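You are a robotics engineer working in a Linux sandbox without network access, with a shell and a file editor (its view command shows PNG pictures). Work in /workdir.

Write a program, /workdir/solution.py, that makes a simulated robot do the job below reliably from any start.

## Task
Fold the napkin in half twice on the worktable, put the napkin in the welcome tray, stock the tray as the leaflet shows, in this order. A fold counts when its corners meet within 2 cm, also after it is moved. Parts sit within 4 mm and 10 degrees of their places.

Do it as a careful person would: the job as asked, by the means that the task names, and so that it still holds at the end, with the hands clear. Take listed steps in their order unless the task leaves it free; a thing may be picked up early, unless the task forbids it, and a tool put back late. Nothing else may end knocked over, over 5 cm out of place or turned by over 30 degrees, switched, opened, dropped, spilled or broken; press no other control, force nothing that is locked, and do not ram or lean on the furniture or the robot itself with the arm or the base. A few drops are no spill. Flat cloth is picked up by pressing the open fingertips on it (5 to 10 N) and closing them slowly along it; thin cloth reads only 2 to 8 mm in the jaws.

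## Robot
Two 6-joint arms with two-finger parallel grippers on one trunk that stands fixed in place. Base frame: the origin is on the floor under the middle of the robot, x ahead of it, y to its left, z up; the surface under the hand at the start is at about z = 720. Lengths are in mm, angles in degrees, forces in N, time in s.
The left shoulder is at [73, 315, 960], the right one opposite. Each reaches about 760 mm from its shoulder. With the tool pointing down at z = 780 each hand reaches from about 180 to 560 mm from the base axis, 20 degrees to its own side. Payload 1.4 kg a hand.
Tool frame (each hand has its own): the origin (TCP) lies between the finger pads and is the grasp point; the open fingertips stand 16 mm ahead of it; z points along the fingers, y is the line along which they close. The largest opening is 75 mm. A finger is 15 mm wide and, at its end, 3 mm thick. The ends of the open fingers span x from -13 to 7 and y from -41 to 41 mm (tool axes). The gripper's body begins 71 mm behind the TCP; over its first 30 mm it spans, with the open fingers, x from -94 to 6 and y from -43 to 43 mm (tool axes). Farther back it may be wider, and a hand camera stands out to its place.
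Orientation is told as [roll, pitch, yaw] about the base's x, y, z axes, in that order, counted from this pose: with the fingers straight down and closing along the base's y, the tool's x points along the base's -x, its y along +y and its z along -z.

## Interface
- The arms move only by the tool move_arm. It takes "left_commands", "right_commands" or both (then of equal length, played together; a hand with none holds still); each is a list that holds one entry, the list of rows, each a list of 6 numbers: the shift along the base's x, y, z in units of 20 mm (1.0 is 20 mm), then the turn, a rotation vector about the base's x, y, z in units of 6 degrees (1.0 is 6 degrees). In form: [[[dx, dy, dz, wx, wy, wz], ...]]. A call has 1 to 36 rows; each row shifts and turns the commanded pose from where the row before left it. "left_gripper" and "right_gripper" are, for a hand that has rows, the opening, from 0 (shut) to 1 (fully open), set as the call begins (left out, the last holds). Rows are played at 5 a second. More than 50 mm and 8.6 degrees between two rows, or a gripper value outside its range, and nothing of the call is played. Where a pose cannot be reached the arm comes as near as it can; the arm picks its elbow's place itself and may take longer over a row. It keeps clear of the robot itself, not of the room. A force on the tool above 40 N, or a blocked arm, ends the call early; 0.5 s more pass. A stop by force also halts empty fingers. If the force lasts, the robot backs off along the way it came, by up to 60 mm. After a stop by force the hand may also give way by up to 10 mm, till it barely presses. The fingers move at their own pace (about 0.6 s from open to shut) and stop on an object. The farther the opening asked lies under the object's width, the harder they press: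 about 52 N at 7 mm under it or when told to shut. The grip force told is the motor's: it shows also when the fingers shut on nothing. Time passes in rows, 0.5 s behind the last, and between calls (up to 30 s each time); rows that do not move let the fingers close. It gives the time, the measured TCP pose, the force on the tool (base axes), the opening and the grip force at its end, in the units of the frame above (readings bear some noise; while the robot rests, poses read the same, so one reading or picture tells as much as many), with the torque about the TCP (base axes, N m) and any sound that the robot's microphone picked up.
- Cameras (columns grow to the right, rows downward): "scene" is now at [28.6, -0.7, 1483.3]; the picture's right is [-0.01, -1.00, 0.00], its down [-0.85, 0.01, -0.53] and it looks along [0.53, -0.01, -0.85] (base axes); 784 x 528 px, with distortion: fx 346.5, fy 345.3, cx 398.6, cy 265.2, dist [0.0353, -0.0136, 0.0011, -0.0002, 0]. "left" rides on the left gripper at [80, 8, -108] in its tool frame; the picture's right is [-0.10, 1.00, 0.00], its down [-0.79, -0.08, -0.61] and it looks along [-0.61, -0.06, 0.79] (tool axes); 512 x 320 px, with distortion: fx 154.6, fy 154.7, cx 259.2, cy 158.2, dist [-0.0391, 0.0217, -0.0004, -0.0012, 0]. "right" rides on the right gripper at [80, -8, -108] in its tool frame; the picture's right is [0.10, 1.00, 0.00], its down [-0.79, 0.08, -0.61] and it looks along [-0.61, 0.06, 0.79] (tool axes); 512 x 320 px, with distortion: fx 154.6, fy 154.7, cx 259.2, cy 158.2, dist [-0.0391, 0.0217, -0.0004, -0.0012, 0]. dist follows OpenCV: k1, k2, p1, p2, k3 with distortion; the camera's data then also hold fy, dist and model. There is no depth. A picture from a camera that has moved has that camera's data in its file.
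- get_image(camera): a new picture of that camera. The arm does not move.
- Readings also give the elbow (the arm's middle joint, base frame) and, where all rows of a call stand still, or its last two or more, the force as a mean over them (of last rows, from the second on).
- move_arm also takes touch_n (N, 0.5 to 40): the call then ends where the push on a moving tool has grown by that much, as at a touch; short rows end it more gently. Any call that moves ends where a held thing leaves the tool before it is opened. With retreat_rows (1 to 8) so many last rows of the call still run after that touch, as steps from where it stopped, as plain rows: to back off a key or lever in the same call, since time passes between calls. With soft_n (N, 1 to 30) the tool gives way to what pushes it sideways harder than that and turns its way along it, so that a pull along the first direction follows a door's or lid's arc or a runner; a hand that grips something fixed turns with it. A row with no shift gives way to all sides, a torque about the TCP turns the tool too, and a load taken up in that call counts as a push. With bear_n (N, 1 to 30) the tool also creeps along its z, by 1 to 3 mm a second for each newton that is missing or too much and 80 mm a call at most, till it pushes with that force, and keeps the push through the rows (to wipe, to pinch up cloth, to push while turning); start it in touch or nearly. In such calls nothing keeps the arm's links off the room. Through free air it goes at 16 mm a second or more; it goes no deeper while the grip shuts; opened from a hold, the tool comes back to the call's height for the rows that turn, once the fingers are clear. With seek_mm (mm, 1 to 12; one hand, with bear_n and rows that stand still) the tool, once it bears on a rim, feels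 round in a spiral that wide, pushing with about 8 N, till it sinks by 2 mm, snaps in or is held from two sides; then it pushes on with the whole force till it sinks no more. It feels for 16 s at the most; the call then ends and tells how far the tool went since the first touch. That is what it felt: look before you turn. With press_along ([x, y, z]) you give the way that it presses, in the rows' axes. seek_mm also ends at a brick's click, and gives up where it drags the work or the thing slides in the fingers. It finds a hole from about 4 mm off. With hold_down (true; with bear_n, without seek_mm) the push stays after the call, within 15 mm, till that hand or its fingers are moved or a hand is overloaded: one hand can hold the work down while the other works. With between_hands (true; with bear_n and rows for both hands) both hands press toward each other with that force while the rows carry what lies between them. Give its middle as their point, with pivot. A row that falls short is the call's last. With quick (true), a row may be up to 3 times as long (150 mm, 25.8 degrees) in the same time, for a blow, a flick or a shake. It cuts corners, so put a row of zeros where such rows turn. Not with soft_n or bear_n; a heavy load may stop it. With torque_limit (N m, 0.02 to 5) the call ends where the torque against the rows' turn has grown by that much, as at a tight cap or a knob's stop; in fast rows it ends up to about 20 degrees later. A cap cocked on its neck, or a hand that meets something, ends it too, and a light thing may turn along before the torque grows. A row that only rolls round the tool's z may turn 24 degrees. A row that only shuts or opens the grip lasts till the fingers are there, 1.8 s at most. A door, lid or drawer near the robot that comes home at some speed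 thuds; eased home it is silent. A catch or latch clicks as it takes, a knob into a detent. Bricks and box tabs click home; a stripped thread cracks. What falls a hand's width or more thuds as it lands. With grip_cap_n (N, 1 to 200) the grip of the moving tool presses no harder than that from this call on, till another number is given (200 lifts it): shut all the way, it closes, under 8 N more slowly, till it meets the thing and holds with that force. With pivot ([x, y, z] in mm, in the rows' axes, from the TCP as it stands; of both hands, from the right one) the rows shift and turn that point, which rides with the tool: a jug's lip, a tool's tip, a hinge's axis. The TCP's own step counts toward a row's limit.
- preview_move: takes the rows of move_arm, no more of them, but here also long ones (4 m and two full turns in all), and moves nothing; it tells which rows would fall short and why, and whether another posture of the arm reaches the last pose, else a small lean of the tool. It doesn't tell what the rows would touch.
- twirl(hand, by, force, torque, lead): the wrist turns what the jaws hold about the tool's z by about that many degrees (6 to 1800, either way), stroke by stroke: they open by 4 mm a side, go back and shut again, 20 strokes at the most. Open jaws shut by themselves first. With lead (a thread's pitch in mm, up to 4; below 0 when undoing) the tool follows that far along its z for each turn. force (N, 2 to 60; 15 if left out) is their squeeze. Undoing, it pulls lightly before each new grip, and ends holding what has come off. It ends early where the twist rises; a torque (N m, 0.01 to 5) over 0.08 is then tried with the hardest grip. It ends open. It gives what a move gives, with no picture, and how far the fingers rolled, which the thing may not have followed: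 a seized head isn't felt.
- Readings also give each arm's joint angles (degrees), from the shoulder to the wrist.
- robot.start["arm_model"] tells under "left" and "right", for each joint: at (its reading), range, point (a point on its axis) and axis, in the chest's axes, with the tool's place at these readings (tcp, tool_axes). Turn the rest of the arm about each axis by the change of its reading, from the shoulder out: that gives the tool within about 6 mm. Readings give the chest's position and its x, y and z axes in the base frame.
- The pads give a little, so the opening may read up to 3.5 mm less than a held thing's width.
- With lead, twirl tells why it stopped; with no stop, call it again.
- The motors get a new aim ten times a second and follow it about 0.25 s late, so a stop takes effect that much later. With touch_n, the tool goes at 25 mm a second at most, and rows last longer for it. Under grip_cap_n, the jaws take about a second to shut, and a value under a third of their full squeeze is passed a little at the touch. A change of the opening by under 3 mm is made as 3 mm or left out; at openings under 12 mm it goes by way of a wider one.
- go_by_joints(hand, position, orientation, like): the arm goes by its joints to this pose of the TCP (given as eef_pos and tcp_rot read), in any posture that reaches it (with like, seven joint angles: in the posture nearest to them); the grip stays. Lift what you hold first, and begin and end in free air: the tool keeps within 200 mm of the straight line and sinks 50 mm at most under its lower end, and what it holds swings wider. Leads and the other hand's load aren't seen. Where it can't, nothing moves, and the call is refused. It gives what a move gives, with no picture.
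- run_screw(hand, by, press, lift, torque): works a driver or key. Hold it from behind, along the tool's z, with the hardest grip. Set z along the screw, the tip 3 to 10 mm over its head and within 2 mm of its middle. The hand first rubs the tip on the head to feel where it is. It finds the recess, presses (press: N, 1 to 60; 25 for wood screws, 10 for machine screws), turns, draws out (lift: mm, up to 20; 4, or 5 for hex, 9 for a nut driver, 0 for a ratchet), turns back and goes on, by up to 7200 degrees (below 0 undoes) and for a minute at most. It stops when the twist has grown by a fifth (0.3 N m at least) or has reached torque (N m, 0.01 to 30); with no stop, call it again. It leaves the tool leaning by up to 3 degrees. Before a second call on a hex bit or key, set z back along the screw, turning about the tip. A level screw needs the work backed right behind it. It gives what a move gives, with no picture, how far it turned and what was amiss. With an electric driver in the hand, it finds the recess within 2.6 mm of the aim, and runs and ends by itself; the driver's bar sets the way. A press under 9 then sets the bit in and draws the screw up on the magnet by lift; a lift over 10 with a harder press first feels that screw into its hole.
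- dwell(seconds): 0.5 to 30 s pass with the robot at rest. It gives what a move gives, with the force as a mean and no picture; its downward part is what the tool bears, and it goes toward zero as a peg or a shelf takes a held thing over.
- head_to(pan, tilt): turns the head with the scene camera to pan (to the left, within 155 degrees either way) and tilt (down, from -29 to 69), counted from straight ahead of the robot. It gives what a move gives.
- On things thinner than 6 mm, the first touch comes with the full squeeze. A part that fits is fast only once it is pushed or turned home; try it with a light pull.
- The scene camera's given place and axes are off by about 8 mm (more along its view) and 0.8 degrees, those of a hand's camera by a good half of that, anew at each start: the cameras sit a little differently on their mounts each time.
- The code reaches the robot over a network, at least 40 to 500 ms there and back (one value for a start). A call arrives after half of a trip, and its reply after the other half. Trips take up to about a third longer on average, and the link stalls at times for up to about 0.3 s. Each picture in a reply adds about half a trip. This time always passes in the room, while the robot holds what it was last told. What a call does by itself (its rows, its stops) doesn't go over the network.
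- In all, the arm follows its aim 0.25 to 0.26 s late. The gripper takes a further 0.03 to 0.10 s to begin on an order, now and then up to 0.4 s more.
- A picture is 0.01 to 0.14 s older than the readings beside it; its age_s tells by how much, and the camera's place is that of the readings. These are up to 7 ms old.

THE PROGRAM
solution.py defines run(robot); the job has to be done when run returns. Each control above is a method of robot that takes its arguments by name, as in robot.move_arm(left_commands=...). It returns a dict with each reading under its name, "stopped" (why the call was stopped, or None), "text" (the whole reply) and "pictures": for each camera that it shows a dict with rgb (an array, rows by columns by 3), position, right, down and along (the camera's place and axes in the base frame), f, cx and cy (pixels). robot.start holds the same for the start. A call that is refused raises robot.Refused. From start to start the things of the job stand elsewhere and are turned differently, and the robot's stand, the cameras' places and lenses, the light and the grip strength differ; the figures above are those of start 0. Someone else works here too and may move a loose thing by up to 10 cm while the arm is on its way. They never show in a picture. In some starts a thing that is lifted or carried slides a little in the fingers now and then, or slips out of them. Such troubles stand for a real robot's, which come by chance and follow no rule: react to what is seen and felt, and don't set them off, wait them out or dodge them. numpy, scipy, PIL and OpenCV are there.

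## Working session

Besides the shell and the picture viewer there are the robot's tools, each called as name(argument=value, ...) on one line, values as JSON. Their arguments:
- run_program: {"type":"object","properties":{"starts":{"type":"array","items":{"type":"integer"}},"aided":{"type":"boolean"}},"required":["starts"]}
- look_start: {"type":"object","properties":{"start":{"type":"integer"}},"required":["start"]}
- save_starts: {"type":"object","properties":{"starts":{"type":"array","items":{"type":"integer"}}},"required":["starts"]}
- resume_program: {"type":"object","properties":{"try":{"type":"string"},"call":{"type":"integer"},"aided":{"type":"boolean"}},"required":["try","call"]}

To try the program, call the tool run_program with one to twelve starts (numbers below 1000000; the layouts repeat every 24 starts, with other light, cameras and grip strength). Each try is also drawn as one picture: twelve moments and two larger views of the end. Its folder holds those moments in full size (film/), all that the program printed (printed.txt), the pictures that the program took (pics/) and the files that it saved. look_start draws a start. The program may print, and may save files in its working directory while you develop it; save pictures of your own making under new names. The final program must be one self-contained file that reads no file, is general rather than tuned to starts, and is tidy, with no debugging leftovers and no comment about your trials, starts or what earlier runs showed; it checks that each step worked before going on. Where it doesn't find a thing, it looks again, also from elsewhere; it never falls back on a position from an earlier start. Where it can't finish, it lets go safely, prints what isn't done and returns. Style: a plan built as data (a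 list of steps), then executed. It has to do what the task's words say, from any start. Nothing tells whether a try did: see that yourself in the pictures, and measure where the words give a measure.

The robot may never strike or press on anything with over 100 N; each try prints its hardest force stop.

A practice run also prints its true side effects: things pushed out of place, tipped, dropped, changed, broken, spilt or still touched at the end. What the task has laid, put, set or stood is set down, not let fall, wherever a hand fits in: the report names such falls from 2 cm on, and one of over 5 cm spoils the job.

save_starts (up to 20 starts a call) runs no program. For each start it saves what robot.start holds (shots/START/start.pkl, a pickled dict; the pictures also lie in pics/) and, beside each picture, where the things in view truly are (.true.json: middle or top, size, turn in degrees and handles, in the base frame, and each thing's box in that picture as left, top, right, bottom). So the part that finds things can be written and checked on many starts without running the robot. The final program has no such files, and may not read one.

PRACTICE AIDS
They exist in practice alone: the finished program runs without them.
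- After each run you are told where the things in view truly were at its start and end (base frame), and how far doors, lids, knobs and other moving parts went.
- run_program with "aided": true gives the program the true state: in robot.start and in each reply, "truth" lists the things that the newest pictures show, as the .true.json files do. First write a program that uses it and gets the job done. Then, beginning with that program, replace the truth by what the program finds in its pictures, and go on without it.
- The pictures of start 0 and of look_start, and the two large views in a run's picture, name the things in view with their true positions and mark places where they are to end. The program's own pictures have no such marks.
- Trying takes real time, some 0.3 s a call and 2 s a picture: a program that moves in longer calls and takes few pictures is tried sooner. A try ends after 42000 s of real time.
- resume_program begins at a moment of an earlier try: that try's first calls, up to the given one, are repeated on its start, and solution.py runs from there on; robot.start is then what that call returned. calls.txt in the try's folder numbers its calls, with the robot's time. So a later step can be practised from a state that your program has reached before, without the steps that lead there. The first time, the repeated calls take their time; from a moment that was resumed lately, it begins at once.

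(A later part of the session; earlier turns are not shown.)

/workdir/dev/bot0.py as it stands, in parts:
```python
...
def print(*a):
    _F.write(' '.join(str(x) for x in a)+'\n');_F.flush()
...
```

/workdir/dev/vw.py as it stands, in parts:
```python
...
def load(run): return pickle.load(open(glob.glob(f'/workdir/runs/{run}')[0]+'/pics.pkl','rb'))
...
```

```bash
cd /workdir/dev; cat src/m_napkin.py
```

```text
# ---------------------------------------------------------------- handling the napkin

# How much of the napkin hangs under the fingers that hold two corners.
HANGING = NAPKIN - 14
RIDGE_INSET = 17.0


@dataclass
class Pinch:
    """Where the fingertips meet the cloth, and the hand's yaw, opening and lean there.

    To take several layers, one finger starts beside the hem and sweeps it in while the hand moves by `draw`.
    """
    point: np.ndarray
    yaw: float
    opening: float = 50.0
    draw: np.ndarray = None
    lean: float = 0.0
    cost: float = 0.0

    @property
    def pose(self):
        return by_nib(self.point, tool(self.yaw, self.lean))

    @property
    def grasp(self):
        return self.point if self.draw is None else self.point + self.draw

    @property
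    def held(self):
        return by_nib(self.grasp + 6 * Z, tool(self.yaw, self.lean))


@dataclass
class Lay:
    """A planned lift of the napkin through the stops of `rise`, and its way down through the points of `slope`.

    A stop gives, for each hand, the point of its nib and its orientation. `across` points from the right hand to the left.
    """
    pinches: dict
    rise: list
    across: np.ndarray
    widest: float
    slope: list

    def stop(self, middle, span):
        return {arm: (middle + arm.side * span / 2 * self.across, R) for arm, (_, R) in self.rise[-1].items()}


class NapkinWork(Worker):
    """Spreading and folding the napkin."""

    def see_cloth(self):
        self.park()
        view = self.overview()
        self.table.add(view, self.covered)
        uv = view.project(self.table.points)
        cloth = find_cloth(view, self.table)
        wood = grow(bare_wood(sample(view.rgb.astype(np.float32), uv), view.shows(uv)), 2)
        self.free = (wood | grow(cloth.mask, 5)) & ~self.covered
        return cloth

    def free_places(self):
        """Middles of free patches of table for the open napkin, the roomiest and handiest first."""
        wish, found = np.array([self.table.low[0] + 182, 0, TABLE_Z]), []
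        taken = np.pad(~self.free, 1, constant_values=True).astype(np.float32)
        for spare in (120, 100, 80, 60, 40, 20, 0, -20, -40):
            cells = ((NAPKIN + np.array([spare, min(spare, 30)])) / CELL).astype(int)
            blocked = cv2.boxFilter(taken, -1, tuple(cells), normalize=False, borderType=cv2.BORDER_REPLICATE)[1:-1, 1:-1]
            places = self.table.points[blocked < 25]
            if len(places):
                cost = np.linalg.norm((places - wish) * [2, 1, 1], axis=1) - spare - 2 * min(spare, 40)
                found.append((cost.min(), places[cost.argmin()]))
        if not found:
            raise Trouble('there is no room for the napkin on the table')
        return [place for _, place in sorted(found, key=lambda f: f[0])]

    def pinch_options(self, arm, wish, spread):
        """Pinches like the wished one that an arm can make with both fingertips on the table, each with the arm's shape."""
        options, out = [], bearing(wish.point - arm.chain.base)
        for change, flip in itertools.product(range(-spread, spread + 1, 10), (0, 180)):
            yaw, last = out + wrap(wish.yaw + change + flip - out), None
            for lean in sorted(range(-25, 45, 5), key=abs) if abs(yaw - out) < (90 if spread > 20 else 130) else []:
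                if spread > 20 and last is not None and lean < last + 15:
                    continue
                pinch = replace(wish, yaw=yaw, lean=lean, cost=(change / (5 + spread / 4)) ** 2 + (lean / 35) ** 2 + (lean / 40) ** 6)
                q = arm.joints(shifted(pinch.pose, -8 * Z), margin=9)
                if q is not None and clearance(arm.shape(q, wish.opening), self.solids()) > 5:
                    q, last = arm.joints(pinch.held, q, margin=6), lean
                    if q is not None:
                        options.append((pinch, arm.shape(q, wish.opening if wish.draw is None else 3)))
        return options

    def choose_pinches(self, wishes, spread):
        """The best pinches like the wished ones that the hands can make together."""
        options = [self.pinch_options(arm, wish, spread) for arm, wish in wishes.items()]
        best, least = None, np.inf
        for choice in sorted(itertools.product(*options), key=lambda c: sum(pinch.cost for pinch, _ in c)):
            pinches, shapes = zip(*choice)
            cost = sum(pinch.cost for pinch in pinches)
            if cost > least:
                break
            gap = gap_between(*shapes) if len(shapes) > 1 else np.inf
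            cost += 0.2 * max(ARM_GAP + 12 - gap, 0)
            if gap > ARM_GAP and cost < least:
                best, least = dict(zip(wishes, pinches)), cost
        return best

    def holding(self, stop, margins=(11.0,)):
        """Poses for a stop, leaned as reach and room need it."""
        for margin, gap, least in itertools.product(margins, (ARM_GAP + 10, ARM_GAP), (-30, 10, 20, 30, 40)):
            try:
                poses = {arm: self.leaned(arm, point, R, margin, least, margin - 5) for arm, (point, R) in stop.items()}
            except Trouble:
                continue
            if self.gap(poses, 5) > gap - 11 + margin:
                return poses
        raise Trouble('the hands cannot hold the napkin there')

    def carry(self, stops, **options):
        poses = [self.holding(stop, (11.0, 7.0, 3.0)) for stop in stops]
        self.body.move({arm: [p[arm] for p in poses] for arm in stops[0]}, **options)

    def approach(self, pinches):
        """Brings open fingertips to just above the cloth. Returns the poses in which they will touch it."""
        self.travel({arm: self.raised(arm, pinch.pose, 70) for arm, pinch in pinches.items()},
                    {arm: pinch.opening for arm, pinch in pinches.items()})
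        for arm in pinches:
            self.look(arm)
        poses = {arm: self.leaned(arm, pinch.point, pinch.pose[1], 6.0) for arm, pinch in pinches.items()}
        hover = {arm: shifted(pose, 12 * Z) for arm, pose in poses.items()}
        self.body.move({arm: [pose] for arm, pose in hover.items()}, pace=18)
        self.body.settle(hover, within=1.5, rounds=3, degrees=1.5)
        return poses

    def pinch(self, pinches):
        """Presses the fingertips on the cloth and shuts them. Raises Trouble if they get nothing."""
        poses = self.approach(pinches)
        depths = {arm: np.clip(18 * (norm(flat(pose[0]) - arm.chain.base) / 430) ** 1.5, 12, 24) for arm, pose in poses.items()}
        self.body.move({arm: [shifted(pose, -depths[arm] * Z)] for arm, pose in poses.items()}, pace=10, pressing=True)
        HOOK('pressed')
        shut, draws = {arm: 0 for arm in poses}, {arm: pinch.draw for arm, pinch in pinches.items() if pinch.draw is not None}
        if draws:
            self.body.move({arm: [shifted(arm.pose, draw)] for arm, draw in draws.items()},
                           pace=8, rest=5, pressing=True, grips=shut, grip_cap_n=60)
        elif self.body.grip(shut, rows=8, grip_cap_n=60)['stopped']:
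            raise Trouble('the fingers jammed on the table')
        HOOK('shut')
        self.body.move({arm: [pinches[arm].held if draws else self.raised(arm, pose, 25)] for arm, pose in poses.items()}, pace=15)
        self.check_held(poses)

    def check_held(self, arms):
        if not all(0.6 < arm.opening < 16 for arm in arms):
            raise Trouble('the napkin is not in the fingers')

    def let_go(self, arms, opening=30):
        if not arms:
            return
        self.body.grip({arm: opening for arm in arms}, rows=3)
        self.body.move({arm: [self.raised(arm, arm.pose, 30), self.raised(arm, shifted(arm.pose, 20 * arm.side * Y), 70)]
                        for arm in arms}, pace=20, rest=0)

    def stretch(self, lay):
        """Moves the hands apart till the cloth between them is taut. Returns how far apart they are."""
        def span():
            return (nib_of(self.left.pose) - nib_of(self.right.pose)) @ lay.across

        top = np.mean([point for point, _ in lay.rise[-1].values()], axis=0)
        while span() < lay.widest - 6:
            before, step = span(), min(lay.widest / 9, lay.widest - span())
            self.carry([lay.stop(top, before + step)], pace=10, pressing=True)
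            self.check_held(self.arms)
            if span() < before + 0.5 * step:
                break
        return span()

    def plan_lay(self, pinches, slope, across, widest=0.0, shares=(1.0, 0.6, 0.2)):
        """How to lift the napkin and draw it down a slope, with the hands abreast along `across`.

        Each of `shares` tells how much of its turn relative to the cloth a hand keeps; with None it keeps its lean too.
        """
        middle = np.mean([pinch.grasp for pinch in pinches.values()], axis=0)
        top = at_height((middle + slope[0]) / 2, slope[0][2])
        line = sum(arm.side * (pinch.grasp - middle) for arm, pinch in pinches.items())
        spin = wrap(bearing(across) - bearing(line)) if widest else 0.0
        span = widest and np.clip(0.95 * norm(line), min(160, widest - 16), widest - 8)
        for share in shares:
            rise = [{} for _ in range(4)]
            for arm, pinch in pinches.items():
                yaw, lean = pinch.yaw + spin, pinch.lean
                if share:
                    yaw, lean = -arm.side * share * np.clip(-arm.side * yaw, -35, 110), 0
                for stop, t, up in zip(rise, (0.15, 0.45, 0.72, 1), (0.45, 0.75, 0.9, 1)):
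                    aside = arm.side * (norm(line) + t * (span - norm(line))) / 2 * heading(bearing(line) + t * spin)
                    stop[arm] = (middle + (top - middle) * [t, t, up] + aside,
                                 tool(pinch.yaw + t * (yaw - pinch.yaw), pinch.lean + t * (lean - pinch.lean)))
            lay = Lay(pinches, rise, heading(bearing(line) + spin), widest, slope)
            try:
                for stop in [lay.stop(point, apart) for point in slope[::-1] + [top] for apart in {span, widest}] + rise:
                    self.holding(stop)
                return lay
            except Trouble:
                continue
        return None

    def lay(self, lay):
        HOOK('plan', lay.pinches)
        arms = list(lay.pinches)
        try:
            for sweeping in (True, False):
                pinches = {arm: pinch for arm, pinch in lay.pinches.items() if (pinch.draw is not None) == sweeping}
                if pinches:
                    self.pinch(pinches)
            self.carry(lay.rise, pace=25)
            self.check_held(arms)
            span = self.stretch(lay) - 4 if lay.widest else 0
            HOOK('hang')
            self.carry([lay.stop(point, span) for point in lay.slope[:2]], pace=25, rest=3, loaded=True)
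            self.carry([lay.stop(point, span) for point in lay.slope[2:]], pace=22, loaded=True)
            HOOK('down')
        except Trouble:
            self.sink([arm for arm in arms if 0.6 < arm.opening < 16], lay)
            raise
        finally:
            self.let_go([arm for arm in arms if arm.opening < 20 or nib_of(arm.pose)[2] < TABLE_Z + 40])

    def sink(self, arms, lay):
        """Takes hands that still hold cloth down to the table, if they can get there."""
        try:
            if arms and max(nib_of(arm.pose)[2] for arm in arms) > TABLE_Z + 45:
                self.carry([lay.stop(at_height(lay.slope[-1], TABLE_Z + 20), 0.85 * lay.widest)], pace=25, loaded=True)
        except Trouble:
            pass

    def slope_to(self, end, way, length):
        """A slope that starts as far back as there is room, so that the cloth trails behind the hands."""
        room = end[0] - max(self.table.low[0] - 45, 185) if way[0] > 0 else self.table.low[0] + 345 - end[0]
        start = end - way * min(room / abs(way[0]), 1.4 * length)
        return [start + (length + 60) * Z, start + (length + 15) * Z, (start + end) / 2 + (length / 2 + 10) * Z, end + 5 * Z]

    def two_hand_spreads(self, cloth):
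        """Lays that take the napkin by the ends of a hem and draw it out with that hem in front."""
        choices = []
        for merit, start, end in cloth.hems()[:6] if cloth.area > 0.3 * NAPKIN ** 2 else cloth.far_sides():
            if min(start.hold[0][0], end.hold[0][0]) > self.table.low[0] + 15:
                for side, bends in ((1, (end, start)), (-1, (start, end))):
                    spin = abs(wrap(90 * side - bearing(end.point - start.point)))
                    if spin < 125:
                        choices.append((merit - 0.2 * spin + 25 * side, side, bends))
        for _, side, bends in sorted(choices, key=lambda choice: -choice[0])[:6]:
            pinches = self.choose_pinches({arm: Pinch(*bend.hold) for arm, bend in zip(self.arms, bends)}, 80)
            for place in self.free_places()[:3] if pinches else []:
                slope = self.slope_to(place + side * (NAPKIN / 2 - 8) * X, side * X, HANGING)
                yield self.plan_lay(pinches, slope, Y, NAPKIN - 8)

    def one_hand_spreads(self, cloth):
        """Lays that take the napkin by its sharpest tip and draw it out along the diagonal."""
        bends = [bend for bend in cloth.bends() if bend.hold[0][0] > self.table.low[0] + 15]
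        for bend in sorted(bends, key=lambda bend: bend.angle - 0.3 * norm(bend.point - cloth.middle))[:4]:
            for arm in sorted(self.arms, key=lambda arm: -arm.side * bend.point[1]):
                pinches = self.choose_pinches({arm: Pinch(*bend.hold)}, 80)
                way = heading(45 * arm.side)
                for place in self.free_places()[:3] if pinches else []:
                    yield self.plan_lay(pinches, self.slope_to(place + 160 * way, way, 1.15 * NAPKIN), Y)

    def spread_once(self, cloth, one_hand=False):
        """Takes some of the folds out of the napkin by hanging it."""
        two, one = self.two_hand_spreads(cloth), self.one_hand_spreads(cloth)
        self.lay(first(itertools.chain(one, two) if one_hand else itertools.chain(two, one), 'the napkin offers no place to take it by'))

    def ridge_pinches(self, ends, double):
        """Pinches at both ends of a line. If the cloth lies `double`, its hems are at the first end."""
        along = unit(ends[1] - ends[0])
        wishes = [Pinch(ends[0] + RIDGE_INSET * along, bearing(along), 44), Pinch(ends[1] - RIDGE_INSET * along, bearing(along), 44)]
        if double:
            wishes = [Pinch(ends[0] + 14 * along, bearing(along) + 90, 52, 22 * along), replace(wishes[1], opening=64)]
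        choices = [self.choose_pinches(dict(zip(self.arms, wishes[::order])), 0) for order in (1, -1) if order * along[1] < 0.4]
        return [pinches for pinches in choices if pinches]

    def is_free(self, middle, way, long, wide):
        d = (self.table.points[::3, ::3] - middle) @ np.array([way, np.cross(Z, way)]).T
        inside = (np.abs(d) < [long / 2, wide / 2]).all(-1)
        return (inside & ~self.free[::3, ::3]).sum() < 4

    def folds(self, lines, again):
        """Lays that take the napkin by one of these middle lines, so that its halves hang side by side.

        With `again` the strip has to come to lie where it can be folded once more.
        """
        near, choices = self.table.low[0], []
        for ends in lines:
            wide = NAPKIN if again else NAPKIN / 2
            for pinches in self.ridge_pinches(ends, not again):
                line = bearing(pinches[self.left].point - pinches[self.right].point)
                for spin, side, x, y in itertools.product(range(-90, 91, 15), (1, -1), range(100, 240, 30), range(-120, 121, 40)):
                    across, place = heading(line + spin), np.array([max(near, 240) + x, y, TABLE_Z])
                    way = side * np.cross(across, Z)
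                    cost = sum(pinch.cost for pinch in pinches.values()) + (spin / 90) ** 2 + (y / 150) ** 2 + (x / 300) ** 2
                    cost += 5 * abs(across[1]) ** 3 if again else 0.5 * (1 - way[0])
                    if across[1] > -0.3 and place[0] - near > (abs(across[0]) * wide + abs(way[0]) * NAPKIN / 2) / 2 + 15:
                        choices.append((cost, pinches, across, way, place, wide))
        for _, pinches, across, way, place, wide in sorted(choices, key=lambda choice: choice[0]):
            end = place + NAPKIN / 4 * way
            if self.is_free(end - 100 * way, way, 230, wide + 30):
                start, apart = end - 195 * way, norm(pinches[self.left].grasp - pinches[self.right].grasp)
                lay = self.plan_lay(pinches, [start + 175 * Z, start + 150 * Z, end + 7 * Z], across, apart + 10, [None])
                if lay and (not again or self.ridge_pinches([end - NAPKIN / 2 * way, end], True)):
                    yield lay

    @staticmethod
    def lies_flat(cloth):
        return cloth.sides().min() > NAPKIN - 24 and cloth.area > 0.89 * NAPKIN ** 2

HOOK=lambda *a: None
```

```bash
cd /workdir/dev; cat hs.py mock.py p_gt.py p_fold.py; cat t26.py sm.sh build.py
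```

```text
"""dev harness: logging wrappers round the built module"""
import sys,pickle,time,os,traceback
sys.path.insert(0,'/workdir/dev')
import sol
from sol import *
np.set_printoptions(precision=1,suppress=True,linewidth=200)
_F=None; STATE=dict(n=0,t=0,truth=None,t0=time.time(),pics=[])
def log(*a):
    global _F
    if _F is None: _F=open('log.txt','w')
    _F.write(f"[{STATE['n']} {STATE['t']:.0f}s {time.time()-STATE['t0']:.0f}r] "+' '.join(str(x) for x in a)+'\n');_F.flush()
_call=Body.call
def call(self,control,**k):
    r=_call(self,control,**k); STATE['n']+=1; STATE['t']=r.get('time_s',STATE['t'])
    if r.get('truth') is not None: STATE['truth']=r['truth']
    if control!='preview_move':
      for l in r['text'].split('\n'):
        if any(w in l for w in('reach','sound','touch','left the','slip','heard')): log('   !',l[:160])
    if r['stopped']: log('   stopped',r['stopped'])
    return r
Body.call=call
def truth(name):
    T=[t for t in STATE['truth'] or [] if t['name']==name and 'centre' in t]
    return T[0] if T else None
def ypl(R):
    a=Rotation.from_matrix(R@DOWN.T).as_euler('xyz',degrees=True); return np.array([a[2],-a[1],a[0]])
def keep(view,tag,**k):
    STATE['pics'].append(dict(n=STATE['n'],view=view,tag=tag,truth=STATE['truth'],**k))
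_look=Body.look
def look(self,arm,*a,**k):
    v=_look(self,arm,*a,**k); fit,w,g,sp=self.last_fit
    log(f'  look {arm.name} fit {fit:.2f} innov',w.p-g.p,np.degrees(turn_of(w.R@g.R.T)),'resid',w.p-v.p,'at',arm.pose[0],ypl(arm.pose[1]),'mount',arm.mount,f'{arm.tip_match:.2f}')
    keep(v,arm.name,pose=arm.pose,read=arm.read,opening=arm.opening,fit=fit,raw=w)
    return v
Body.look=look
def dump(): pickle.dump(STATE['pics'],open('pics.pkl','wb'))
def guarded(f):
    def run(robot):
        if 'arm_model' not in robot.start:
            pass
        try: f(robot)
        except Exception: log(traceback.format_exc()); print('EXC',traceback.format_exc()[-300:])
        finally: dump()
    return run

def setup(robot):
    """aided dev start: park, level, map in the true frame"""
    b=Body(robot)
    b.play({a:a.along_joints(a.joints(park(a))) for a in b.arms}); b.call('head_to',pan=0,tilt=58)
    head,mid=level_on_table(b.picture('scene'))
    off=flat(mid-[t for t in STATE['truth'] if t['name']=='worktable'][0]['top'][:2]); log('map off',off)
    head=head.moved(-off); M=TableMap(mid-off[:2])
    t=truth('welcome tray'); d=(M.points-t['centre'])@turn(np.radians(t['yaw'])*Z)
    cov=(abs(d[...,0])<140)&(abs(d[...,1])<200); M.add(head,cov)
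    return b,head,M,cov
def park(a): return np.array([150,a.side*555,1000.]),tool(a.side*70,10)
def startno(): return int(os.getcwd().split('start')[-1])

def tsolids():
    out=[]
    for t in STATE['all']:
        if 'centre' in t and 'size' in t and t['name']!='napkin':
            R=turn(np.radians(t['yaw'])*Z); h=np.array(t['size'])/2; c=np.array(t['centre'])
            if t.get('tilt',0)>45: h=np.array([h[2],h[2],h[0]])
            if 'leaflet' in t['name']: out.append(Solid(c+[50,0,0],R,h-[0,50,0])); continue
            out.append(Solid(c,R,h))
    return out
def aided(cls,robot):
    class W(cls):
        def solids(s): return furniture(s.table)+tsolids() if s.table else []
    globals()['W']=W; W.__qualname__='W'; W.__module__='hs'
    w=W(robot); w.park(); w.body.call('head_to',pan=0,tilt=58)
    head,mid=level_on_table(w.body.picture('scene')); STATE['all']=STATE['truth']
    off=flat(mid-[t for t in STATE['truth'] if t['name']=='worktable'][0]['top'][:2]); log('map off',off)
    w.head=head.moved(-off); w.table=M=TableMap(mid-off[:2])
    t=truth('welcome tray'); d=(M.points-t['centre'])@turn(np.radians(t['yaw'])*Z)
    w.covered=(abs(d[...,0])<122)&(abs(d[...,1])<186); M.add(w.head,w.covered)
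    w.N=N=np.array(truth('napkin')['centre'])
    for d,z,yaw in [((-90,135),900,25),((-40,135),890,-10),((-100,125),800,-20)]:
        w.travel({a:w.leaned(a,at_height(N+[d[0],a.side*d[1],0],z),tool(-a.side*yaw)) for a in w.arms})
        for a in w.arms: w.look(a)
    return w
def save(w,name):
    r=w.body.robot; w.body.robot=None; pickle.dump((w.__dict__,STATE['all']),open(name+'.pkl','wb')); w.body.robot=r; log('SAVED',name,'after call',STATE['n'])
def resumed(cls,robot,path):
    class W(cls):
        def solids(s): return furniture(s.table)+tsolids() if s.table else []
    w=W.__new__(W); w.__dict__,STATE['all']=pickle.load(open(path,'rb')); w.body.robot=robot; return w
def nap(tag=''):
    t=truth('napkin')
    if t: log('NAP',tag,t['top_z'],t['lies_open'],np.array(t['own_corners']).astype(int).tolist())
    return t
if hasattr(sol,'Worker'):
    _ov=Worker.overview
    def ov(s):
        v=_ov(s); keep(v,'scene'); nap(); return v
    Worker.overview=ov
    _gr=Body.grip
    def gr(s,o,*a,**k):
        r=_gr(s,o,*a,**k); log('  grip',*[f'{x.name} {x.opening} {x.squeeze}N nib {nib_of(x.pose)} {ypl(x.pose[1])} F {x.force}' for x in o]); return r
    Body.grip=gr
def variant():
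    L=open('/workdir/dev/variants.txt').read().strip().split('\n'); open('/workdir/dev/variants.txt','w').write('\n'.join(L[1:])); log('VARIANT',L[0]); return eval(L[0])
def OC(): return np.array(truth('napkin')['own_corners'],float)
def gaps():
    oc=OC(); return [round(norm(oc[i]-oc[j])) for i,j in ((0,1),(2,3),(1,2),(3,0),(0,2),(1,3))]
def hooks(w):
    def hook(tag,pinches=None):
        if tag=='plan':
            STATE['pics'][-1]['poses']=[p.pose for p in pinches.values()]; log('PLAN',[(p.point.round(),round(p.yaw),p.lean) for p in pinches.values()]); return
        log('  ',tag,*[f'{a.name[0]} open {a.opening} nib {nib_of(a.pose)}' for a in w.arms])
        if tag in('hang','over','down'): w.overview(); STATE['pics'][-1]['tag']=tag
        if tag in ('hang',):
            for a in w.arms:
                if a.opening<74 or nib_of(a.pose)[2]<740: keep(w.body.picture(a.name),'h'+tag)
    sol.HOOK=hook
def see(w,tag):
    c=w.see_cloth(); STATE['pics'][-1]['cloth']=c; log('SEE',tag,'area',round(c.area/NAPKIN**2,2),'sides',c.sides().round(),'true',truth('napkin')['lies_open'],gaps(),OC()[:,2]-720); return c
def ccw():
    oc=OC(); oc[:,2]=720; return oc[np.argsort([bearing(p-oc.mean(0)) for p in oc])]
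"""offline kinematic stand-in for the robot"""
import sys,json,pickle; sys.path.insert(0,'/workdir/dev')
import sol
from sol import *
import hs
import traceback
NAMES=['finger']*2*len(FINGER)+['body']*9+['neck','m1','m2','wrist','rod','rod','cam']+['fore']*7
class Mock:
    class Refused(Exception): pass
    def __init__(s,n):
        s.start=pickle.load(open(f'/workdir/shots/{n%24}/start.pkl','rb')); s.arms={k:Arm(k,s.start) for k in('left','right')}
        s.cmd={k:a.read for k,a in s.arms.items()}; s.qc={k:a.q.copy() for k,a in s.arms.items()}; s.open={k:75. for k in s.arms}
        s.t=0; s.solids=lambda:[]; s.held=1.5; s.reset()
    def reset(s): s.gap=s.room=1e3; s.j3=1e3; s.short=0
    def reply(s,text=''):
        r=dict(stopped=None,text=text,time_s=s.t)
        for k,a in s.arms.items():
            p,R=a.chain.pose(a.q); y=hs.ypl(R); q=np.zeros(7); q[JOINTS]=np.degrees(a.q)
            r.update({k+'_eef_pos':p,k+'_tcp_rot':[y[2],-y[1],y[0]],k+'_joint angles':q,k+'_opening':s.open[k],k+'_finger_force':0,k+'_contact_force':[0,0,0]})
        return r
    def head_to(s,**k): return s.reply()
    def dwell(s,**k): return s.reply()
    def move_arm(s,**k):
        c0=dict(s.cmd); text=''; n=max(len(k.get(a+'_commands',[[]])[0]) for a in s.arms); assert 1<=n<=36; s.t+=n/5+.8
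        for h in s.arms:
            if h+'_gripper' in k: s.open[h]=k[h+'_gripper']*75 or s.held
        for i in range(n):
            for h,a in s.arms.items():
                if h+'_commands' not in k: continue
                r=np.array(k[h+'_commands'][0][i]); assert norm(r[:3])<=2.5 and norm(r[3:])<=8.6/6,r
                c=s.cmd[h]=s.cmd[h][0]+20*r[:3],turn(np.radians(6*r[3:]))@s.cmd[h][1]; q=a.chain.solve(c,s.qc[h],0)
                if q is None: text='out of reach'; s.short+=1; s.short==1 and print('SHORT',h,i,n,np.degrees(s.qc[h]).round(),c[0].round(),hs.ypl(c[1]).round(),'belief err',s.w and [(x.chain.pose(x.q+x.lag)[0]-c0[h][0]).round() for x in s.w.arms if x.name==h],[f.name for f in traceback.extract_stack() if 'sol.py' in f.filename][-6:-2]); s.cmd[h]=a.chain.pose(s.qc[h]); continue
                s.qc[h]=q; a.q=np.clip(a.q,q-SLACK,q+SLACK); s.j3=min(s.j3,np.degrees(q[2]))
            S=[a.shape(a.q,s.open[h]) for h,a in s.arms.items()]; g=gap_between(*S); s.near(S)
            if g<s.gap: s.gap=g; a,b=S; D=np.linalg.norm(a[0][:,None]-b[0][None],axis=-1)-a[1][:,None]-b[1][None]; i_,j_=np.unravel_index(D.argmin(),D.shape); s.gapwhy=[NAMES[i_],NAMES[j_],a[0][i_].round()]+[f'{f.name}:{f.lineno}' for f in traceback.extract_stack()][-8:-4]
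        return s.reply(text)
    def near(s,S):
        for (c,r),h in zip(S,s.arms):
            for j,x in enumerate(s.solids()):
                d=x.distance(c+max(0,718-c[:,2].min())*Z)-r
                if d.min()<s.room:
                    s.room=d.min(); s.why=f"({h} {NAMES[d.argmin()]} vs {j}@{x.centre.round()} nib {nib_of(s.arms[h].chain.pose(s.arms[h].q)).round()} in {[f.name for f in traceback.extract_stack() if 'sol.py' in f.filename][-7:-3]})"
    def report(s):
        r=f'gap {s.gap:.0f} {s.gapwhy if s.gap<32 else ""} room {s.room:.0f} {s.why if s.room<4 else ""} j3 {s.j3:.0f} short {s.short} t {s.t:.0f}'; s.reset(); return r
def true_things(n):
    T=json.load(open(f'/workdir/shots/{n%24}/pics/000_scene.true.json')); return T if isinstance(T,list) else T['things']
def worker(cls,n,all_=None):
    hs.log=lambda *a:None
    m=Mock(n); hs.STATE['all']=T=all_ or true_things(n)
    class W(cls):
        def solids(s): return furniture(s.table)+hs.tsolids()
        def look(s,arm): pass
    w=W(m); w.table=TableMap(np.array([t for t in T if t['name']=='worktable'][0]['top'][:2])); m.solids=w.solids; m.w=w
    w.covered=np.zeros_like(w.table.known); return w,m
import sys; sys.path.insert(0,'/workdir/dev')
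from hs import *
def pic(w,a,tag='hup'): keep(w.body.picture(a.name),tag)
def fold2(w,V,o,c,rel):
    u=unit(c-o); A,B=w.right,w.left
    P={A:Pinch(c-V['ain']*u,bearing(-u),V['aop'],lean=V['lean']),B:Pinch(o+V['bin']*u,bearing(u),V['bop'],lean=V['lean'])}
    log('gap',w.gap({a:p.pose for a,p in P.items()},40))
    poses=w.approach(P); g={B:shifted(poses[B],V['z']*Z)}
    w.body.move({A:[shifted(poses[A],-V['press']*Z)]},pace=10,pressing=True); w.body.grip({A:0},rows=7,grip_cap_n=60)
    w.body.settle(g,within=1.0,rounds=3,upright=1.5); log('A',A.opening,nib_of(A.pose)-P[A].point,'B',nib_of(B.pose)-P[B].point); pic(w,B); rel('ashut')
    w.body.move({A:[shifted(poses[A],V['h']*Z-V['fwd']*u)]},pace=10); pic(w,B); pic(w,A); rel('tent')
    w.body.grip({B:0},rows=7,grip_cap_n=60); pic(w,B); log('B',B.opening); rel('bshut')
    mid=(P[A].point+P[B].point)/2; way=V['side']*np.cross(u,Z)*np.sign(np.cross(u,Z)[0]); end=mid+V['end']*way; start=end-195*way
    half=(norm(P[A].point-P[B].point)-V['slack'])/2
    def stop(p): return {a:(p+s*half*u,poses[a][1]) for a,s in ((A,1),(B,-1))}
    w.carry([stop(mid+V['h']*Z)],pace=10); pic(w,B); rel('level')
    w.carry([stop(mid+140*Z),stop(start+175*Z)],pace=20,rest=3); w.overview(); rel('hang'); pic(w,B); pic(w,A)
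    w.carry([stop(start+150*Z)],pace=20,rest=3,loaded=True); w.carry([stop(end+9*Z)],pace=20,loaded=True); w.let_go([A,B])
@guarded
def run(robot):
    V=variant(); w=resumed(NapkinWork,robot,f'/workdir/runs/{V["src"]}/half.pkl'); cl=see(w,'half')
    C=cl.corners(); k=int(cl.sides()[0]>cl.sides()[1]); C=np.roll(C,k,axis=0); o,c=sorted([(C[1]+C[2])/2,(C[3]+C[0])/2],key=lambda p:p@w.way); u=unit(c-o)
    def rel(tag): log('REL',tag,((OC()-o)@np.array([np.cross(Z,u),u,Z]).T).round().astype(int).tolist())
    log(o,c); rel('start'); fold2(w,V,o,c,rel); see(w,'fold2'); rel('final'); save(w,'quarter')
import sys; sys.path.insert(0,'/workdir/dev')
from foldx import *
def OC(): return np.array(truth('napkin')['own_corners'],float)
def gaps():
    oc=OC(); return [round(norm(oc[i]-oc[j])) for i,j in ((0,1),(2,3),(1,2),(3,0),(0,2),(1,3))]
def before(s,cs):
    oc=OC(); s.held=[int(np.linalg.norm((oc-c)[:,:2],axis=1).argmin()) for c in cs]; s.cs=cs
    s.free_c=[i for i in range(4) if min(norm((oc[i]-c)[:2]) for c in cs)>60]
def true_bottom(s):
    B=[at_height(p,720) for p in OC()[s.free_c]]
    if s.stage==1: return B
    # fold 2: stack + fold end from the picture
    v=STATE['pics'][-1]['view']; c=find_cloth(v,s.table); st=(B[0]+B[1])/2; way=s.way
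    d=c.outline-st; al=d@way; ac=d@X; sel=(al<40)&(ac>20)&(ac<124); sl,o=np.polyfit(ac[sel],al[sel],1)
    return [st,st+unit(X+np.clip(sl,-.3,.3)*way)*norm(s.cs[0]-s.cs[1])]
FW.before=before; FW.true_bottom=true_bottom
_b=FW.bottom
def bottom(s,way): s.way=way; return _b(s,way)
FW.bottom=bottom
@guarded
def run(robot):
    w=aided(FW,robot); k=startno()//24; w.UNPINCH=k%2==0
    def hook(tag,pinches=None):
        if tag=='plan':
            STATE['pics'][-1]['poses']=[p.pose for p in pinches.values()]; log('PLAN',[(p.point.round(),round(p.yaw),p.lean) for p in pinches.values()]); return
        log('  ',tag,*[f'{a.name[0]} open {a.opening} nib {nib_of(a.pose)}' for a in w.arms])
        if tag in('hang','over') and w.stage: w.overview(); STATE['pics'][-1]['tag']=tag
    sol.HOOK=hook; w.stage=0
    def see(tag):
        c=w.see_cloth(); STATE['pics'][-1]['cloth']=c; log('SEE',tag,'area',round(c.area/NAPKIN**2,2),'sides',c.sides().round(),'true',truth('napkin')['lies_open'],gaps()); return c
    for i in range(7):
        c=see('spread'); oc=OC(); near=oc[np.argsort(oc[:,0])[:2]]
        if c.area>.87*NAPKIN**2 and norm(near[0]-near[1])>272: break
        try: w.spread_once(c)
        except Trouble as e: log('TROUBLE',e,[a.opening for a in w.arms])
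    else: return
    save(w,'flat'); w.stage=1
    oc=OC(); oc[:,2]=720; C=oc[np.argsort([bearing(p-oc.mean(0)) for p in oc])]
    w.fold(C,[3]); c=see('fold1'); save(w,'half'); w.stage=2
    w.fold(c.corners(),[0,2]); c=see('fold2'); save(w,'quarter')
from vw import *
ims=[]
for r in sys.argv[2:]:
  for p in load(r+'_*'):
    if p['tag'] not in sys.argv[1].split(','): continue
    v=p['view']; t=tr(p,'napkin')
    if v.rgb.shape[0]>400:
        im=top(p,np.array(t['centre']) if t else np.array([400,0]),160,1.0)
    elif p['tag']=='hwide': im=v.rgb[:,96:416].copy()[::-1,::-1].copy()
    else: im=cv2.resize(v.rgb[50:210,176:336],(320,320),interpolation=cv2.INTER_CUBIC)
    cv2.putText(im,f"{r} {p['n']} {p['tag']}",(3,14),0,.5,(0,90,0),2); ims.append(im)
sheet([cv2.resize(i,(240,240),interpolation=cv2.INTER_AREA) for i in ims],int(__import__("os").environ.get("C",7)))
for r in ../runs/$1_*; do echo ${r##*start}: $(grep -h "SEE\|TROUBLE\|  stopped\|^sol.Tr\|  !" $r/log.txt | sed 's/sides.*true/T/; s/ [0-9]*s [0-9]*r//; s/SEE//; s/spread area//; s/stopped//g; s/, / /g' | grep -v "!.*held thing" | cut -c1-${2:-75} | tr '\n' ';'); done
import glob,sys
src='\n\n'.join(open(f).read() for f in sorted(glob.glob('/workdir/dev/src/*.py')))
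open('/workdir/dev/sol.py','w').write(src)
if 'final' in sys.argv: open('/workdir/solution.py','w').write(src)
```

View /workdir/start0/pics/000_scene.png

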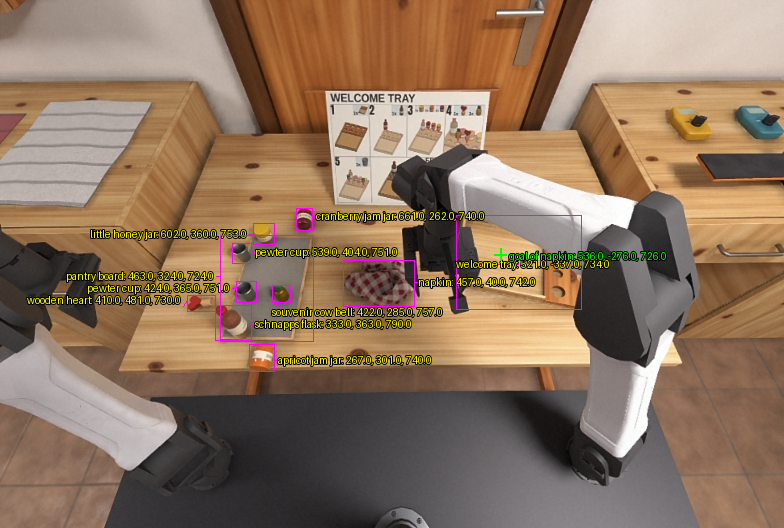

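```bash
cd /workdir/dev; head -c 5000 truth.txt; echo; python -c "
import json
T=json.load(open('/workdir/shots/0/pics/000_scene.true.json'))
T=T if isinstance(T,list) else T['things']
for t in T: print(json.dumps(t)[:420])
"; cat vw.py
```

```text
--- 0
  napkin [457.0, 40.0, 742.0] 780.0 0.2 [[462.0, 38.0, 720.0], [503.0, -40.0, 725.0], [401.0, 6.0, 721.0], [464.0, 132.0, 721.0]]
   worktable [660, -5, 720] [1230, 800] -90 
   welcome tray [536, -276, 726] [212, 214] 166 
   welcome tray [521, -337, 734] [228, 356, 28] 166 0
   schnapps flask [333, 363, 790] [40, 40, 122] -149 0
   cranberry jam jar [661, 262, 740] [40, 40, 48] -86 90
   apricot jam jar [267, 301, 740] [40, 40, 48] 87 90
   little honey jar [602, 360, 753] [40, 40, 48] -122 0
   pewter cup [539, 404, 751] [36, 35, 44] 52 0
   pewter cup [424, 365, 751] [36, 35, 44] -92 0
   souvenir cow bell [422, 285, 757] [32, 32, 56] -92 0
   wooden heart [410, 481, 730] [38, 22, 60] 179 99
   pantry board [463, 324, 724] [170, 300, 9] -92 0
--- 1
  napkin [457.0, -60.0, 742.0] 780.0 0.2 [[462.0, -62.0, 720.0], [503.0, -140.0, 725.0], [401.0, -94.0, 721.0], [464.0, 32.0, 721.0]]
   worktable [660, -105, 720] [1230, 800] -90 
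   welcome tray [431, -384, 726] [212, 214] -90 
   welcome tray [494, -384, 734] [228, 356, 28] -90 0
   schnapps flask [609, 392, 740] [40, 40, 122] 180 90
   cranberry jam jar [654, 196, 740] [40, 40, 48] 95 90
   apricot jam jar [322, 159, 753] [40, 40, 48] 1 0
   little honey jar [534, 312, 753] [40, 40, 48] -153 0
   pewter cup [360, 285, 751] [36, 35, 44] 122 0
   pewter cup [420, 270, 751] [36, 35, 44] -90 0
   souvenir cow bell [420, 190, 757] [32, 32, 56] -90 0
   wooden heart [369, 155, 759] [38, 22, 60] 92 0
   pantry board [460, 230, 724] [170, 300, 9] -90 0
--- 2
  napkin [507.0, 90.0, 742.0] 780.0 0.2 [[512.0, 88.0, 720.0], [553.0, 10.0, 725.0], [451.0, 56.0, 721.0], [514.0, 182.0, 721.0]]
   worktable [710, 45, 720] [1230, 800] -90 
   welcome tray [589, -256, 726] [212, 214] 158 
   welcome tray [565, -314, 734] [228, 356, 28] 158 0
   schnapps flask [622, 447, 790] [40, 40, 122] -78 0
   cranberry jam jar [638, 369, 753] [40, 40, 48] -78 0
   apricot jam jar [387, 305, 753] [40, 40, 48] -1 0
   little honey jar [565, 354, 753] [40, 40, 48] -78 0
   pewter cup [501, 464, 751] [36, 35, 44] 85 0
   pewter cup [429, 436, 751] [36, 35, 44] -13 0
   souvenir cow bell [446, 292, 757] [32, 32, 56] 97 0
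   wooden heart [394, 359, 759] [38, 22, 60] -172 0
   pantry board [522, 386, 724] [170, 300, 9] -78 0
--- 3
  napkin [457.0, 40.0, 742.0] 780.0 0.2 [[462.0, 38.0, 720.0], [503.0, -40.0, 725.0], [401.0, 6.0, 721.0], [464.0, 132.0, 721.0]]
   worktable [660, -5, 720] [1230, 800] -90 
   welcome tray [536, -342, 726] [212, 214] 124 
   welcome tray [484, -378, 734] [228, 356, 28] 124 0
   schnapps flask [494, 492, 740] [40, 40, 122] -1 90
   cranberry jam jar [652, 255, 740] [40, 40, 48] 93 90
   apricot jam jar [351, 200, 740] [40, 40, 48] 1 90
   little honey jar [495, 290, 753] [40, 40, 48] -90 0
   pewter cup [495, 370, 751] [36, 35, 44] -90 0
   pewter cup [367, 412, 751] [36, 35, 44] 123 0
   souvenir cow bell [420, 290, 757] [32, 32, 56] -90 0
   wooden heart [280, 363, 730] [38, 22, 60] 129 99
   pantry board [460, 330, 724] [170, 300, 9] -90 0
--- 4
  napkin [507.0, -60.0, 742.0] 780.0 0.2 [[512.0, -62.0, 720.0], [553.0, -140.0, 725.0], [451.0, -94.0, 721.0], [514.0, 32.0, 721.0]]
   worktable [710, -105, 720] [1230, 800] -90 
   welcome tray [546, -400, 726] [212, 214] 156 
   welcome tray [520, -457, 734] [228, 356, 28] 156 0
   schnapps flask [651, 252, 790] [40, 40, 122] -50 0
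   cranberry jam jar [388, 215, 753] [40, 40, 48] 89 0
   apricot jam jar [316, 316, 740] [40, 40, 48] -93 90
   little honey jar [545, 190, 753] [40, 40, 48] -90 0
   pewter cup [560, 358, 736] [36, 35, 44] -4 86
   pewter cup [647, 361, 736] [36, 35, 44] 178 86
   souvenir cow bell [470, 190, 757] [32, 32, 56] -90 0
   wooden heart [434, 311, 759] [38, 22, 60] -64 0
   pantry board [510, 230, 724] [170, 300, 9] -90 0
--- 5
  napkin [457.0, 40.0, 742.0] 780.0 0.2 [[462.0, 38.0, 720.0], [503.0, -40.0, 725.0], [401.0, 6.0, 721.0], [464.0, 132.0, 721.0]]
   worktable [660, -5, 720] [1230, 800] -90 
   welcome tray [485, -279, 726] [212, 214] 180 
   welcome tray [485, -342, 734] [228, 356, 28] 180 0
   schnapps flask [541, 495, 740] [40, 40, 122] 1 90
   cranberry jam jar [592, 264, 753] [40, 40, 48] -176 0
   apricot jam jar [258, 251, 739] [40, 40, 48] 107 93
   little honey jar [644, 383, 740] [40, 40, 48] -89 90
   pewter cup [487, 371, 751] [36, 35, 44] -88 0
   pewter cup [398, 463, 736] [36, 35, 44] -8 86
   souvenir cow bell [415, 288, 757] [32, 32, 56] -88 0
   wooden heart [311, 468, 730] [38, 22, 60] 8 99
   pantry board [454, 329, 724] [170, 300, 9] -88 0
   welcome tray leaflet [721, -66, 853] [420, 193, 265] -89 0
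--- 6
  napkin [507.0, 40.0, 742.0] 780.0 0.2 [[512.0, 38.0, 720.0], [553.0, -40.0, 725.0], [451.0, 6.0, 721.0], [514.0, 132.0, 721.0]]
   worktable [710, -5, 720] [1230, 800] -90 
   welcome tray [526, -356, 726] [212, 214] 30 
   welcome tray [494, -302, 734] [228, 356, 28] 30 0
   schnapps flask [604, 418, 790] [40, 40, 122] 39 0
   cranberry jam jar [688, 30
{"name": "napkin", "centre": [457.0, 40.0, 742.0], "corners": [[454.0, 139.0, 728.0], [414.0, -21.0, 762.0], [503.0, -40.0, 725.0], [512.0, 93.0, 746.0]], "top_z": 780.0, "own_corners": [[462.0, 38.0, 720.0], [503.0, -40.0, 725.0], [401.0, 6.0, 721.0], [464.0, 132.0, 721.0]], "lies_open": 0.2, "box": [343, 260, 414, 306]}
{"name": "worktable", "top": [660.0, -5.0, 720.0], "size": [1230.0, 800.0], "yaw": -90.0}
{"name": "welcome tray", "top": [536.0, -276.0, 726.0], "size": [212.0, 214.0], "yaw": 166.0}
{"name": "welcome tray", "centre": [521.0, -337.0, 734.0], "size": [228.0, 356.0, 28.0], "yaw": 166.0, "tilt": 0, "foot_top_z": [720.0, 748.0], "box": [456, 215, 581, 309]}
{"name": "schnapps flask", "centre": [333.0, 363.0, 790.0], "size": [40.0, 40.0, 122.0], "yaw": -149.0, "tilt": 0, "foot_top_z": [729.0, 851.0], "box": [215, 305, 251, 340]}
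{"name": "cranberry jam jar", "centre": [661.0, 262.0, 740.0], "size": [40.0, 40.0, 48.0], "yaw": -86.0, "tilt": 90, "foot_top_z": [717.0, 763.0], "box": [296, 208, 312, 230]}
{"name": "apricot jam jar", "centre": [267.0, 301.0, 740.0], "size": [40.0, 40.0, 48.0], "yaw": 87.0, "tilt": 90, "foot_top_z": [717.0, 763.0], "box": [249, 344, 274, 371]}
{"name": "little honey jar", "centre": [602.0, 360.0, 753.0], "size": [40.0, 40.0, 48.0], "yaw": -122.0, "tilt": 0, "foot_top_z": [729.0, 777.0], "box": [253, 223, 274, 244]}
{"name": "pewter cup", "centre": [539.0, 404.0, 751.0], "size": [36.0, 35.0, 44.0], "yaw": 52.0, "tilt": 0, "foot_top_z": [729.0, 773.0], "box": [232, 243, 251, 263]}
{"name": "pewter cup", "centre": [424.0, 365.0, 751.0], "size": [36.0, 35.0, 44.0], "yaw": -92.0, "tilt": 0, "foot_top_z": [729.0, 773.0], "box": [236, 281, 256, 302]}
{"name": "souvenir cow bell", "centre": [422.0, 285.0, 757.0], "size": [32.0, 32.0, 56.0], "yaw": -92.0, "tilt": 0, "foot_top_z": [729.0, 785.0], "box": [272, 285, 290, 302]}
{"name": "wooden heart", "centre": [410.0, 481.0, 730.0], "size": [38.0, 22.0, 60.0], "yaw": 179.0, "tilt": 99, "foot_top_z": [714.0, 745.0], "box": [187, 295, 215, 311]}
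{"name": "pantry board", "centre": [463.0, 324.0, 724.0], "size": [170.0, 300.0, 9.0], "yaw": -92.0, "tilt": 0, "foot_top_z": [720.0, 729.0], "box": [220, 235, 313, 341]}
import sys,pickle,glob; sys.path.insert(0,'/workdir/dev')
from sol import *
def load(run): return pickle.load(open(glob.glob(f'/workdir/runs/{run}')[0]+'/pics.pkl','rb'))
def tr(p,name):
    T=[t for t in p['truth'] or [] if t['name']==name and 'centre' in t]; return T[0] if T else None
def top(p,c,half=200,res=1.0,z=722,label='',mark=True):
    s=np.arange(half,-half,-res); x,y=np.meshgrid(c[0]+s,c[1]+s,indexing='ij'); v=p['view']
    P=np.stack([x,y,np.full(x.shape,z)],-1); uv=v.project(P)
    im=cv2.remap(v.rgb,uv[...,0].astype('f4'),uv[...,1].astype('f4'),cv2.INTER_CUBIC)
    t=tr(p,'napkin')
    if t and mark:
        for i,k in enumerate(t['own_corners']):
            k=v.p+(np.array(k)-v.p)*(z-v.p[2])/(k[2]-v.p[2]); q=(int((c[1]+half-k[1])/res),int((c[0]+half-k[0])/res))
            cv2.circle(im,q,3,(0,0,255),-1); cv2.putText(im,str(i),(q[0]+5,q[1]),0,.5,(0,0,255),1)
    cv2.putText(im,label,(3,14),0,.5,(0,90,0),2); return im
def sheet(ims,cols,out='/workdir/dev/a.png'):
    h=max(i.shape[0] for i in ims);w=max(i.shape[1] for i in ims); W=np.zeros((h*((len(ims)+cols-1)//cols),w*cols,3),np.uint8)
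    for k,i in enumerate(ims): W[k//cols*h:k//cols*h+i.shape[0],k%cols*w:k%cols*w+i.shape[1]]=i
    cv2.imwrite(out,W[...,::-1])
```

```bash
cd /workdir/dev; cat p_p1.py t29.py; grep -h "REL\|VARIANT\|^.*B [0-9]\|A [0-9]" ../runs/038_*/log.txt | cut -c1-220
```

```text
import sys; sys.path.insert(0,'/workdir/dev')
from hs import *
def pic(w,a,tag='hup'): keep(w.body.picture(a.name),tag)
def by_tip(p,R,op,s=-1): return p-R@np.array([0,s*(op/2+2),16.]),R
def tip(a,s=-1): return a.pose[0]+a.pose[1]@np.array([0,s*(a.opening/2+2),16.])
def fold1(w,C,end):
    a,b,c,d=C; R=a+143*unit(b-a); L=d+143*unit(c-d); u=unit(R-L); P={w.left:Pinch(L+17*u,bearing(u),44),w.right:Pinch(R-17*u,bearing(-u),44)}; apart=norm(P[w.left].grasp-P[w.right].grasp); start=end+195*X
    w.lay(w.plan_lay(P,[start+175*Z,start+150*Z,end+7*Z],Y,apart+10,[None]))
def fold2(w,V,S,way,f,rel,target):
    """S: closed corner at the right hem; way: along the strip; f: towards the open edge"""
    A,B=w.left,w.right; yaw=bearing(f); op=V['aop']
    p=S+V['ain']*way+(V['adeep']-op/2)*f; pa=by_nib(p,tool(yaw-90,V['alean']))
    w.travel({A:w.raised(A,pa,60)},{A:op}); w.look(A); h={A:shifted(pa,12*Z)}; w.body.move({A:[h[A]]},pace=18); w.body.settle(h,within=1.5,rounds=3)
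    w.body.move({A:[shifted(pa,-V['press']*Z)]},pace=8,pressing=True); n0=nib_of(A.pose); log('down',n0-p); pic(w,A)
    w.body.move({A:[shifted(A.pose,V['draw']*f)]},pace=6,pressing=True); log('drawn',nib_of(A.pose)-n0); pic(w,A); rel('drawn')
    w.body.grip({A:0},rows=7,grip_cap_n=60); log('shut',A.opening,nib_of(A.pose)-n0); pic(w,A); rel('ashut')
    pa=by_nib(p,tool(yaw-90,V['alean']+20)); top=shifted(pa,(op/2+V['afwd'])*f+V['ah']*Z); w.body.move({A:[top]},pace=12)
    op=V['op']; T=tool(yaw,0,V['roll']); mid=S+V['at']*f; out=by_tip(mid-22*way+V['z']*Z,T,op); inn=by_tip(mid+V['depth']*way+V['z']*Z,T,op)
    log('gap',w.gap({A:top,B:inn},op))
    w.travel({B:shifted(out,-70*way+50*Z)},{B:op}); w.look(B); w.overview(); rel('lifted')
    w.body.move({B:[out]},pace=12); w.body.settle({B:out},within=1.5,rounds=3,upright=1); pic(w,B); log('tip',tip(B)-mid)
    w.body.move({B:[inn]},pace=8); pic(w,B); log('tip',tip(B)-mid)
    w.body.move({A:[shifted(pa,V['aback']*f+V['alow']*Z)]},pace=12); w.body.grip({A:20},rows=3); w.body.move({A:[w.raised(A,shifted(A.pose,20*way),50)]},pace=15); w.park(A); pic(w,B); rel('lies')
    w.body.grip({B:0},rows=6,grip_cap_n=60); pic(w,B); s=nib_of(B.pose); rel('shut')
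    w.carry([{B:(at_height(s-V['drag']*way,765),T)}],pace=12,loaded=True); w.overview(); rel('drag'); s=nib_of(B.pose)
    e=target()-V['back']*way; stops=[]
    for t in np.linspace(0,1,9)[1:]:
        stops.append({B:(at_height(s+(e-s)*(1-np.cos(np.pi*t))/2,s[2]+(734-s[2])*t+V['h']*np.sin(np.pi*t)),tool(yaw,0,V['roll']-(V['roll']+V['end'])*t))})
    w.carry(stops[:5],pace=15,loaded=True); w.overview(); w.carry(stops[5:],pace=15,loaded=True); w.overview(); rel('end'); pic(w,B); log('end',nib_of(B.pose)-e,ypl(B.pose[1]))
    w.body.grip({B:16},rows=3); pic(w,B); w.body.move({B:[w.raised(B,shifted(B.pose,22*way),10),w.raised(B,shifted(B.pose,35*way),60)]},pace=10)
@guarded
def run(robot):
    V=variant()
    if V['src'].startswith('018'):
        w=resumed(NapkinWork,robot,f'/workdir/runs/{V["src"]}/flat.pkl'); see(w,'flat'); fold1(w,ccw(),np.array(V['place'])); cl=see(w,'half'); save(w,'half')
    else: w=resumed(NapkinWork,robot,f'/workdir/runs/{V["src"]}/half.pkl'); cl=see(w,'half')
    S,F,G,H=cl.corners(); way=unit(H-S+G-F); f=np.cross(way,Z); C=ccw(); C=C[np.argsort(C[:,1])]; S=S+way*((C[:2].mean(0)-S)@way)
    def rel(tag): log('REL',tag,w.right.opening,((OC()-S)@np.array([way,f,Z]).T).round().astype(int).tolist())
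    def target():
        C=ccw(); return C[np.argsort(C[:,1])][2:].mean(0)-(146-V['at'])*f
    rel('start'); fold2(w,V,S,way,f,rel,target); see(w,'fold2'); rel('final'); save(w,'quarter')
from mock import *
import p_gt as P,sys
P.log=print; P.pic=lambda *a:None; V=eval(open('variants.txt').readline())
w,m=worker(NapkinWork,136); w.overview=lambda:None; w.park()
P.fold2(w,V,np.array([432,42,720.]),np.array([452,-100,720.]),lambda t:print(t,m.report()[:110])); print(m.report())
[0 0s 0r] VARIANT dict(src='029_start136',aop=44,ain=15,bop=36,bin=17,z=9,press=16,h=65,fwd=10,lean=36,side=1,end=50,slack=2)
[1 0s 1r] REL start [[146, 2, 2], [139, 6, 3], [-149, 9, 4], [-143, 4, 11]]
[11 216s 89r] A 3.2 [ 9.5 11.9  2.4] B [-0.8  0.3  9.1]
[12 216s 90r] REL ashut [[149, 4, 2], [143, 7, 2], [-140, 26, 4], [-137, 21, 10]]
[15 219s 113r] REL tent [[123, 35, 2], [117, 37, 2], [-131, 33, 4], [-128, 28, 10]]
[17 222s 132r] B 2.5
[17 222s 132r] REL bshut [[113, 24, 1], [109, 33, 1], [-117, 26, 2], [-118, 23, 8]]
[19 225s 154r] REL level [[76, -6, 1], [74, 5, 1], [-90, 5, 3], [-86, 2, 8]]
[21 229s 193r] REL hang [[-148, 14, 75], [-140, 26, 74], [-183, 13, 77], [-191, 14, 87]]
[30 248s 256r] REL final [[-40, 7, 1], [-50, 33, 1], [-67, 2, 1], [-65, 2, 6]]
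```

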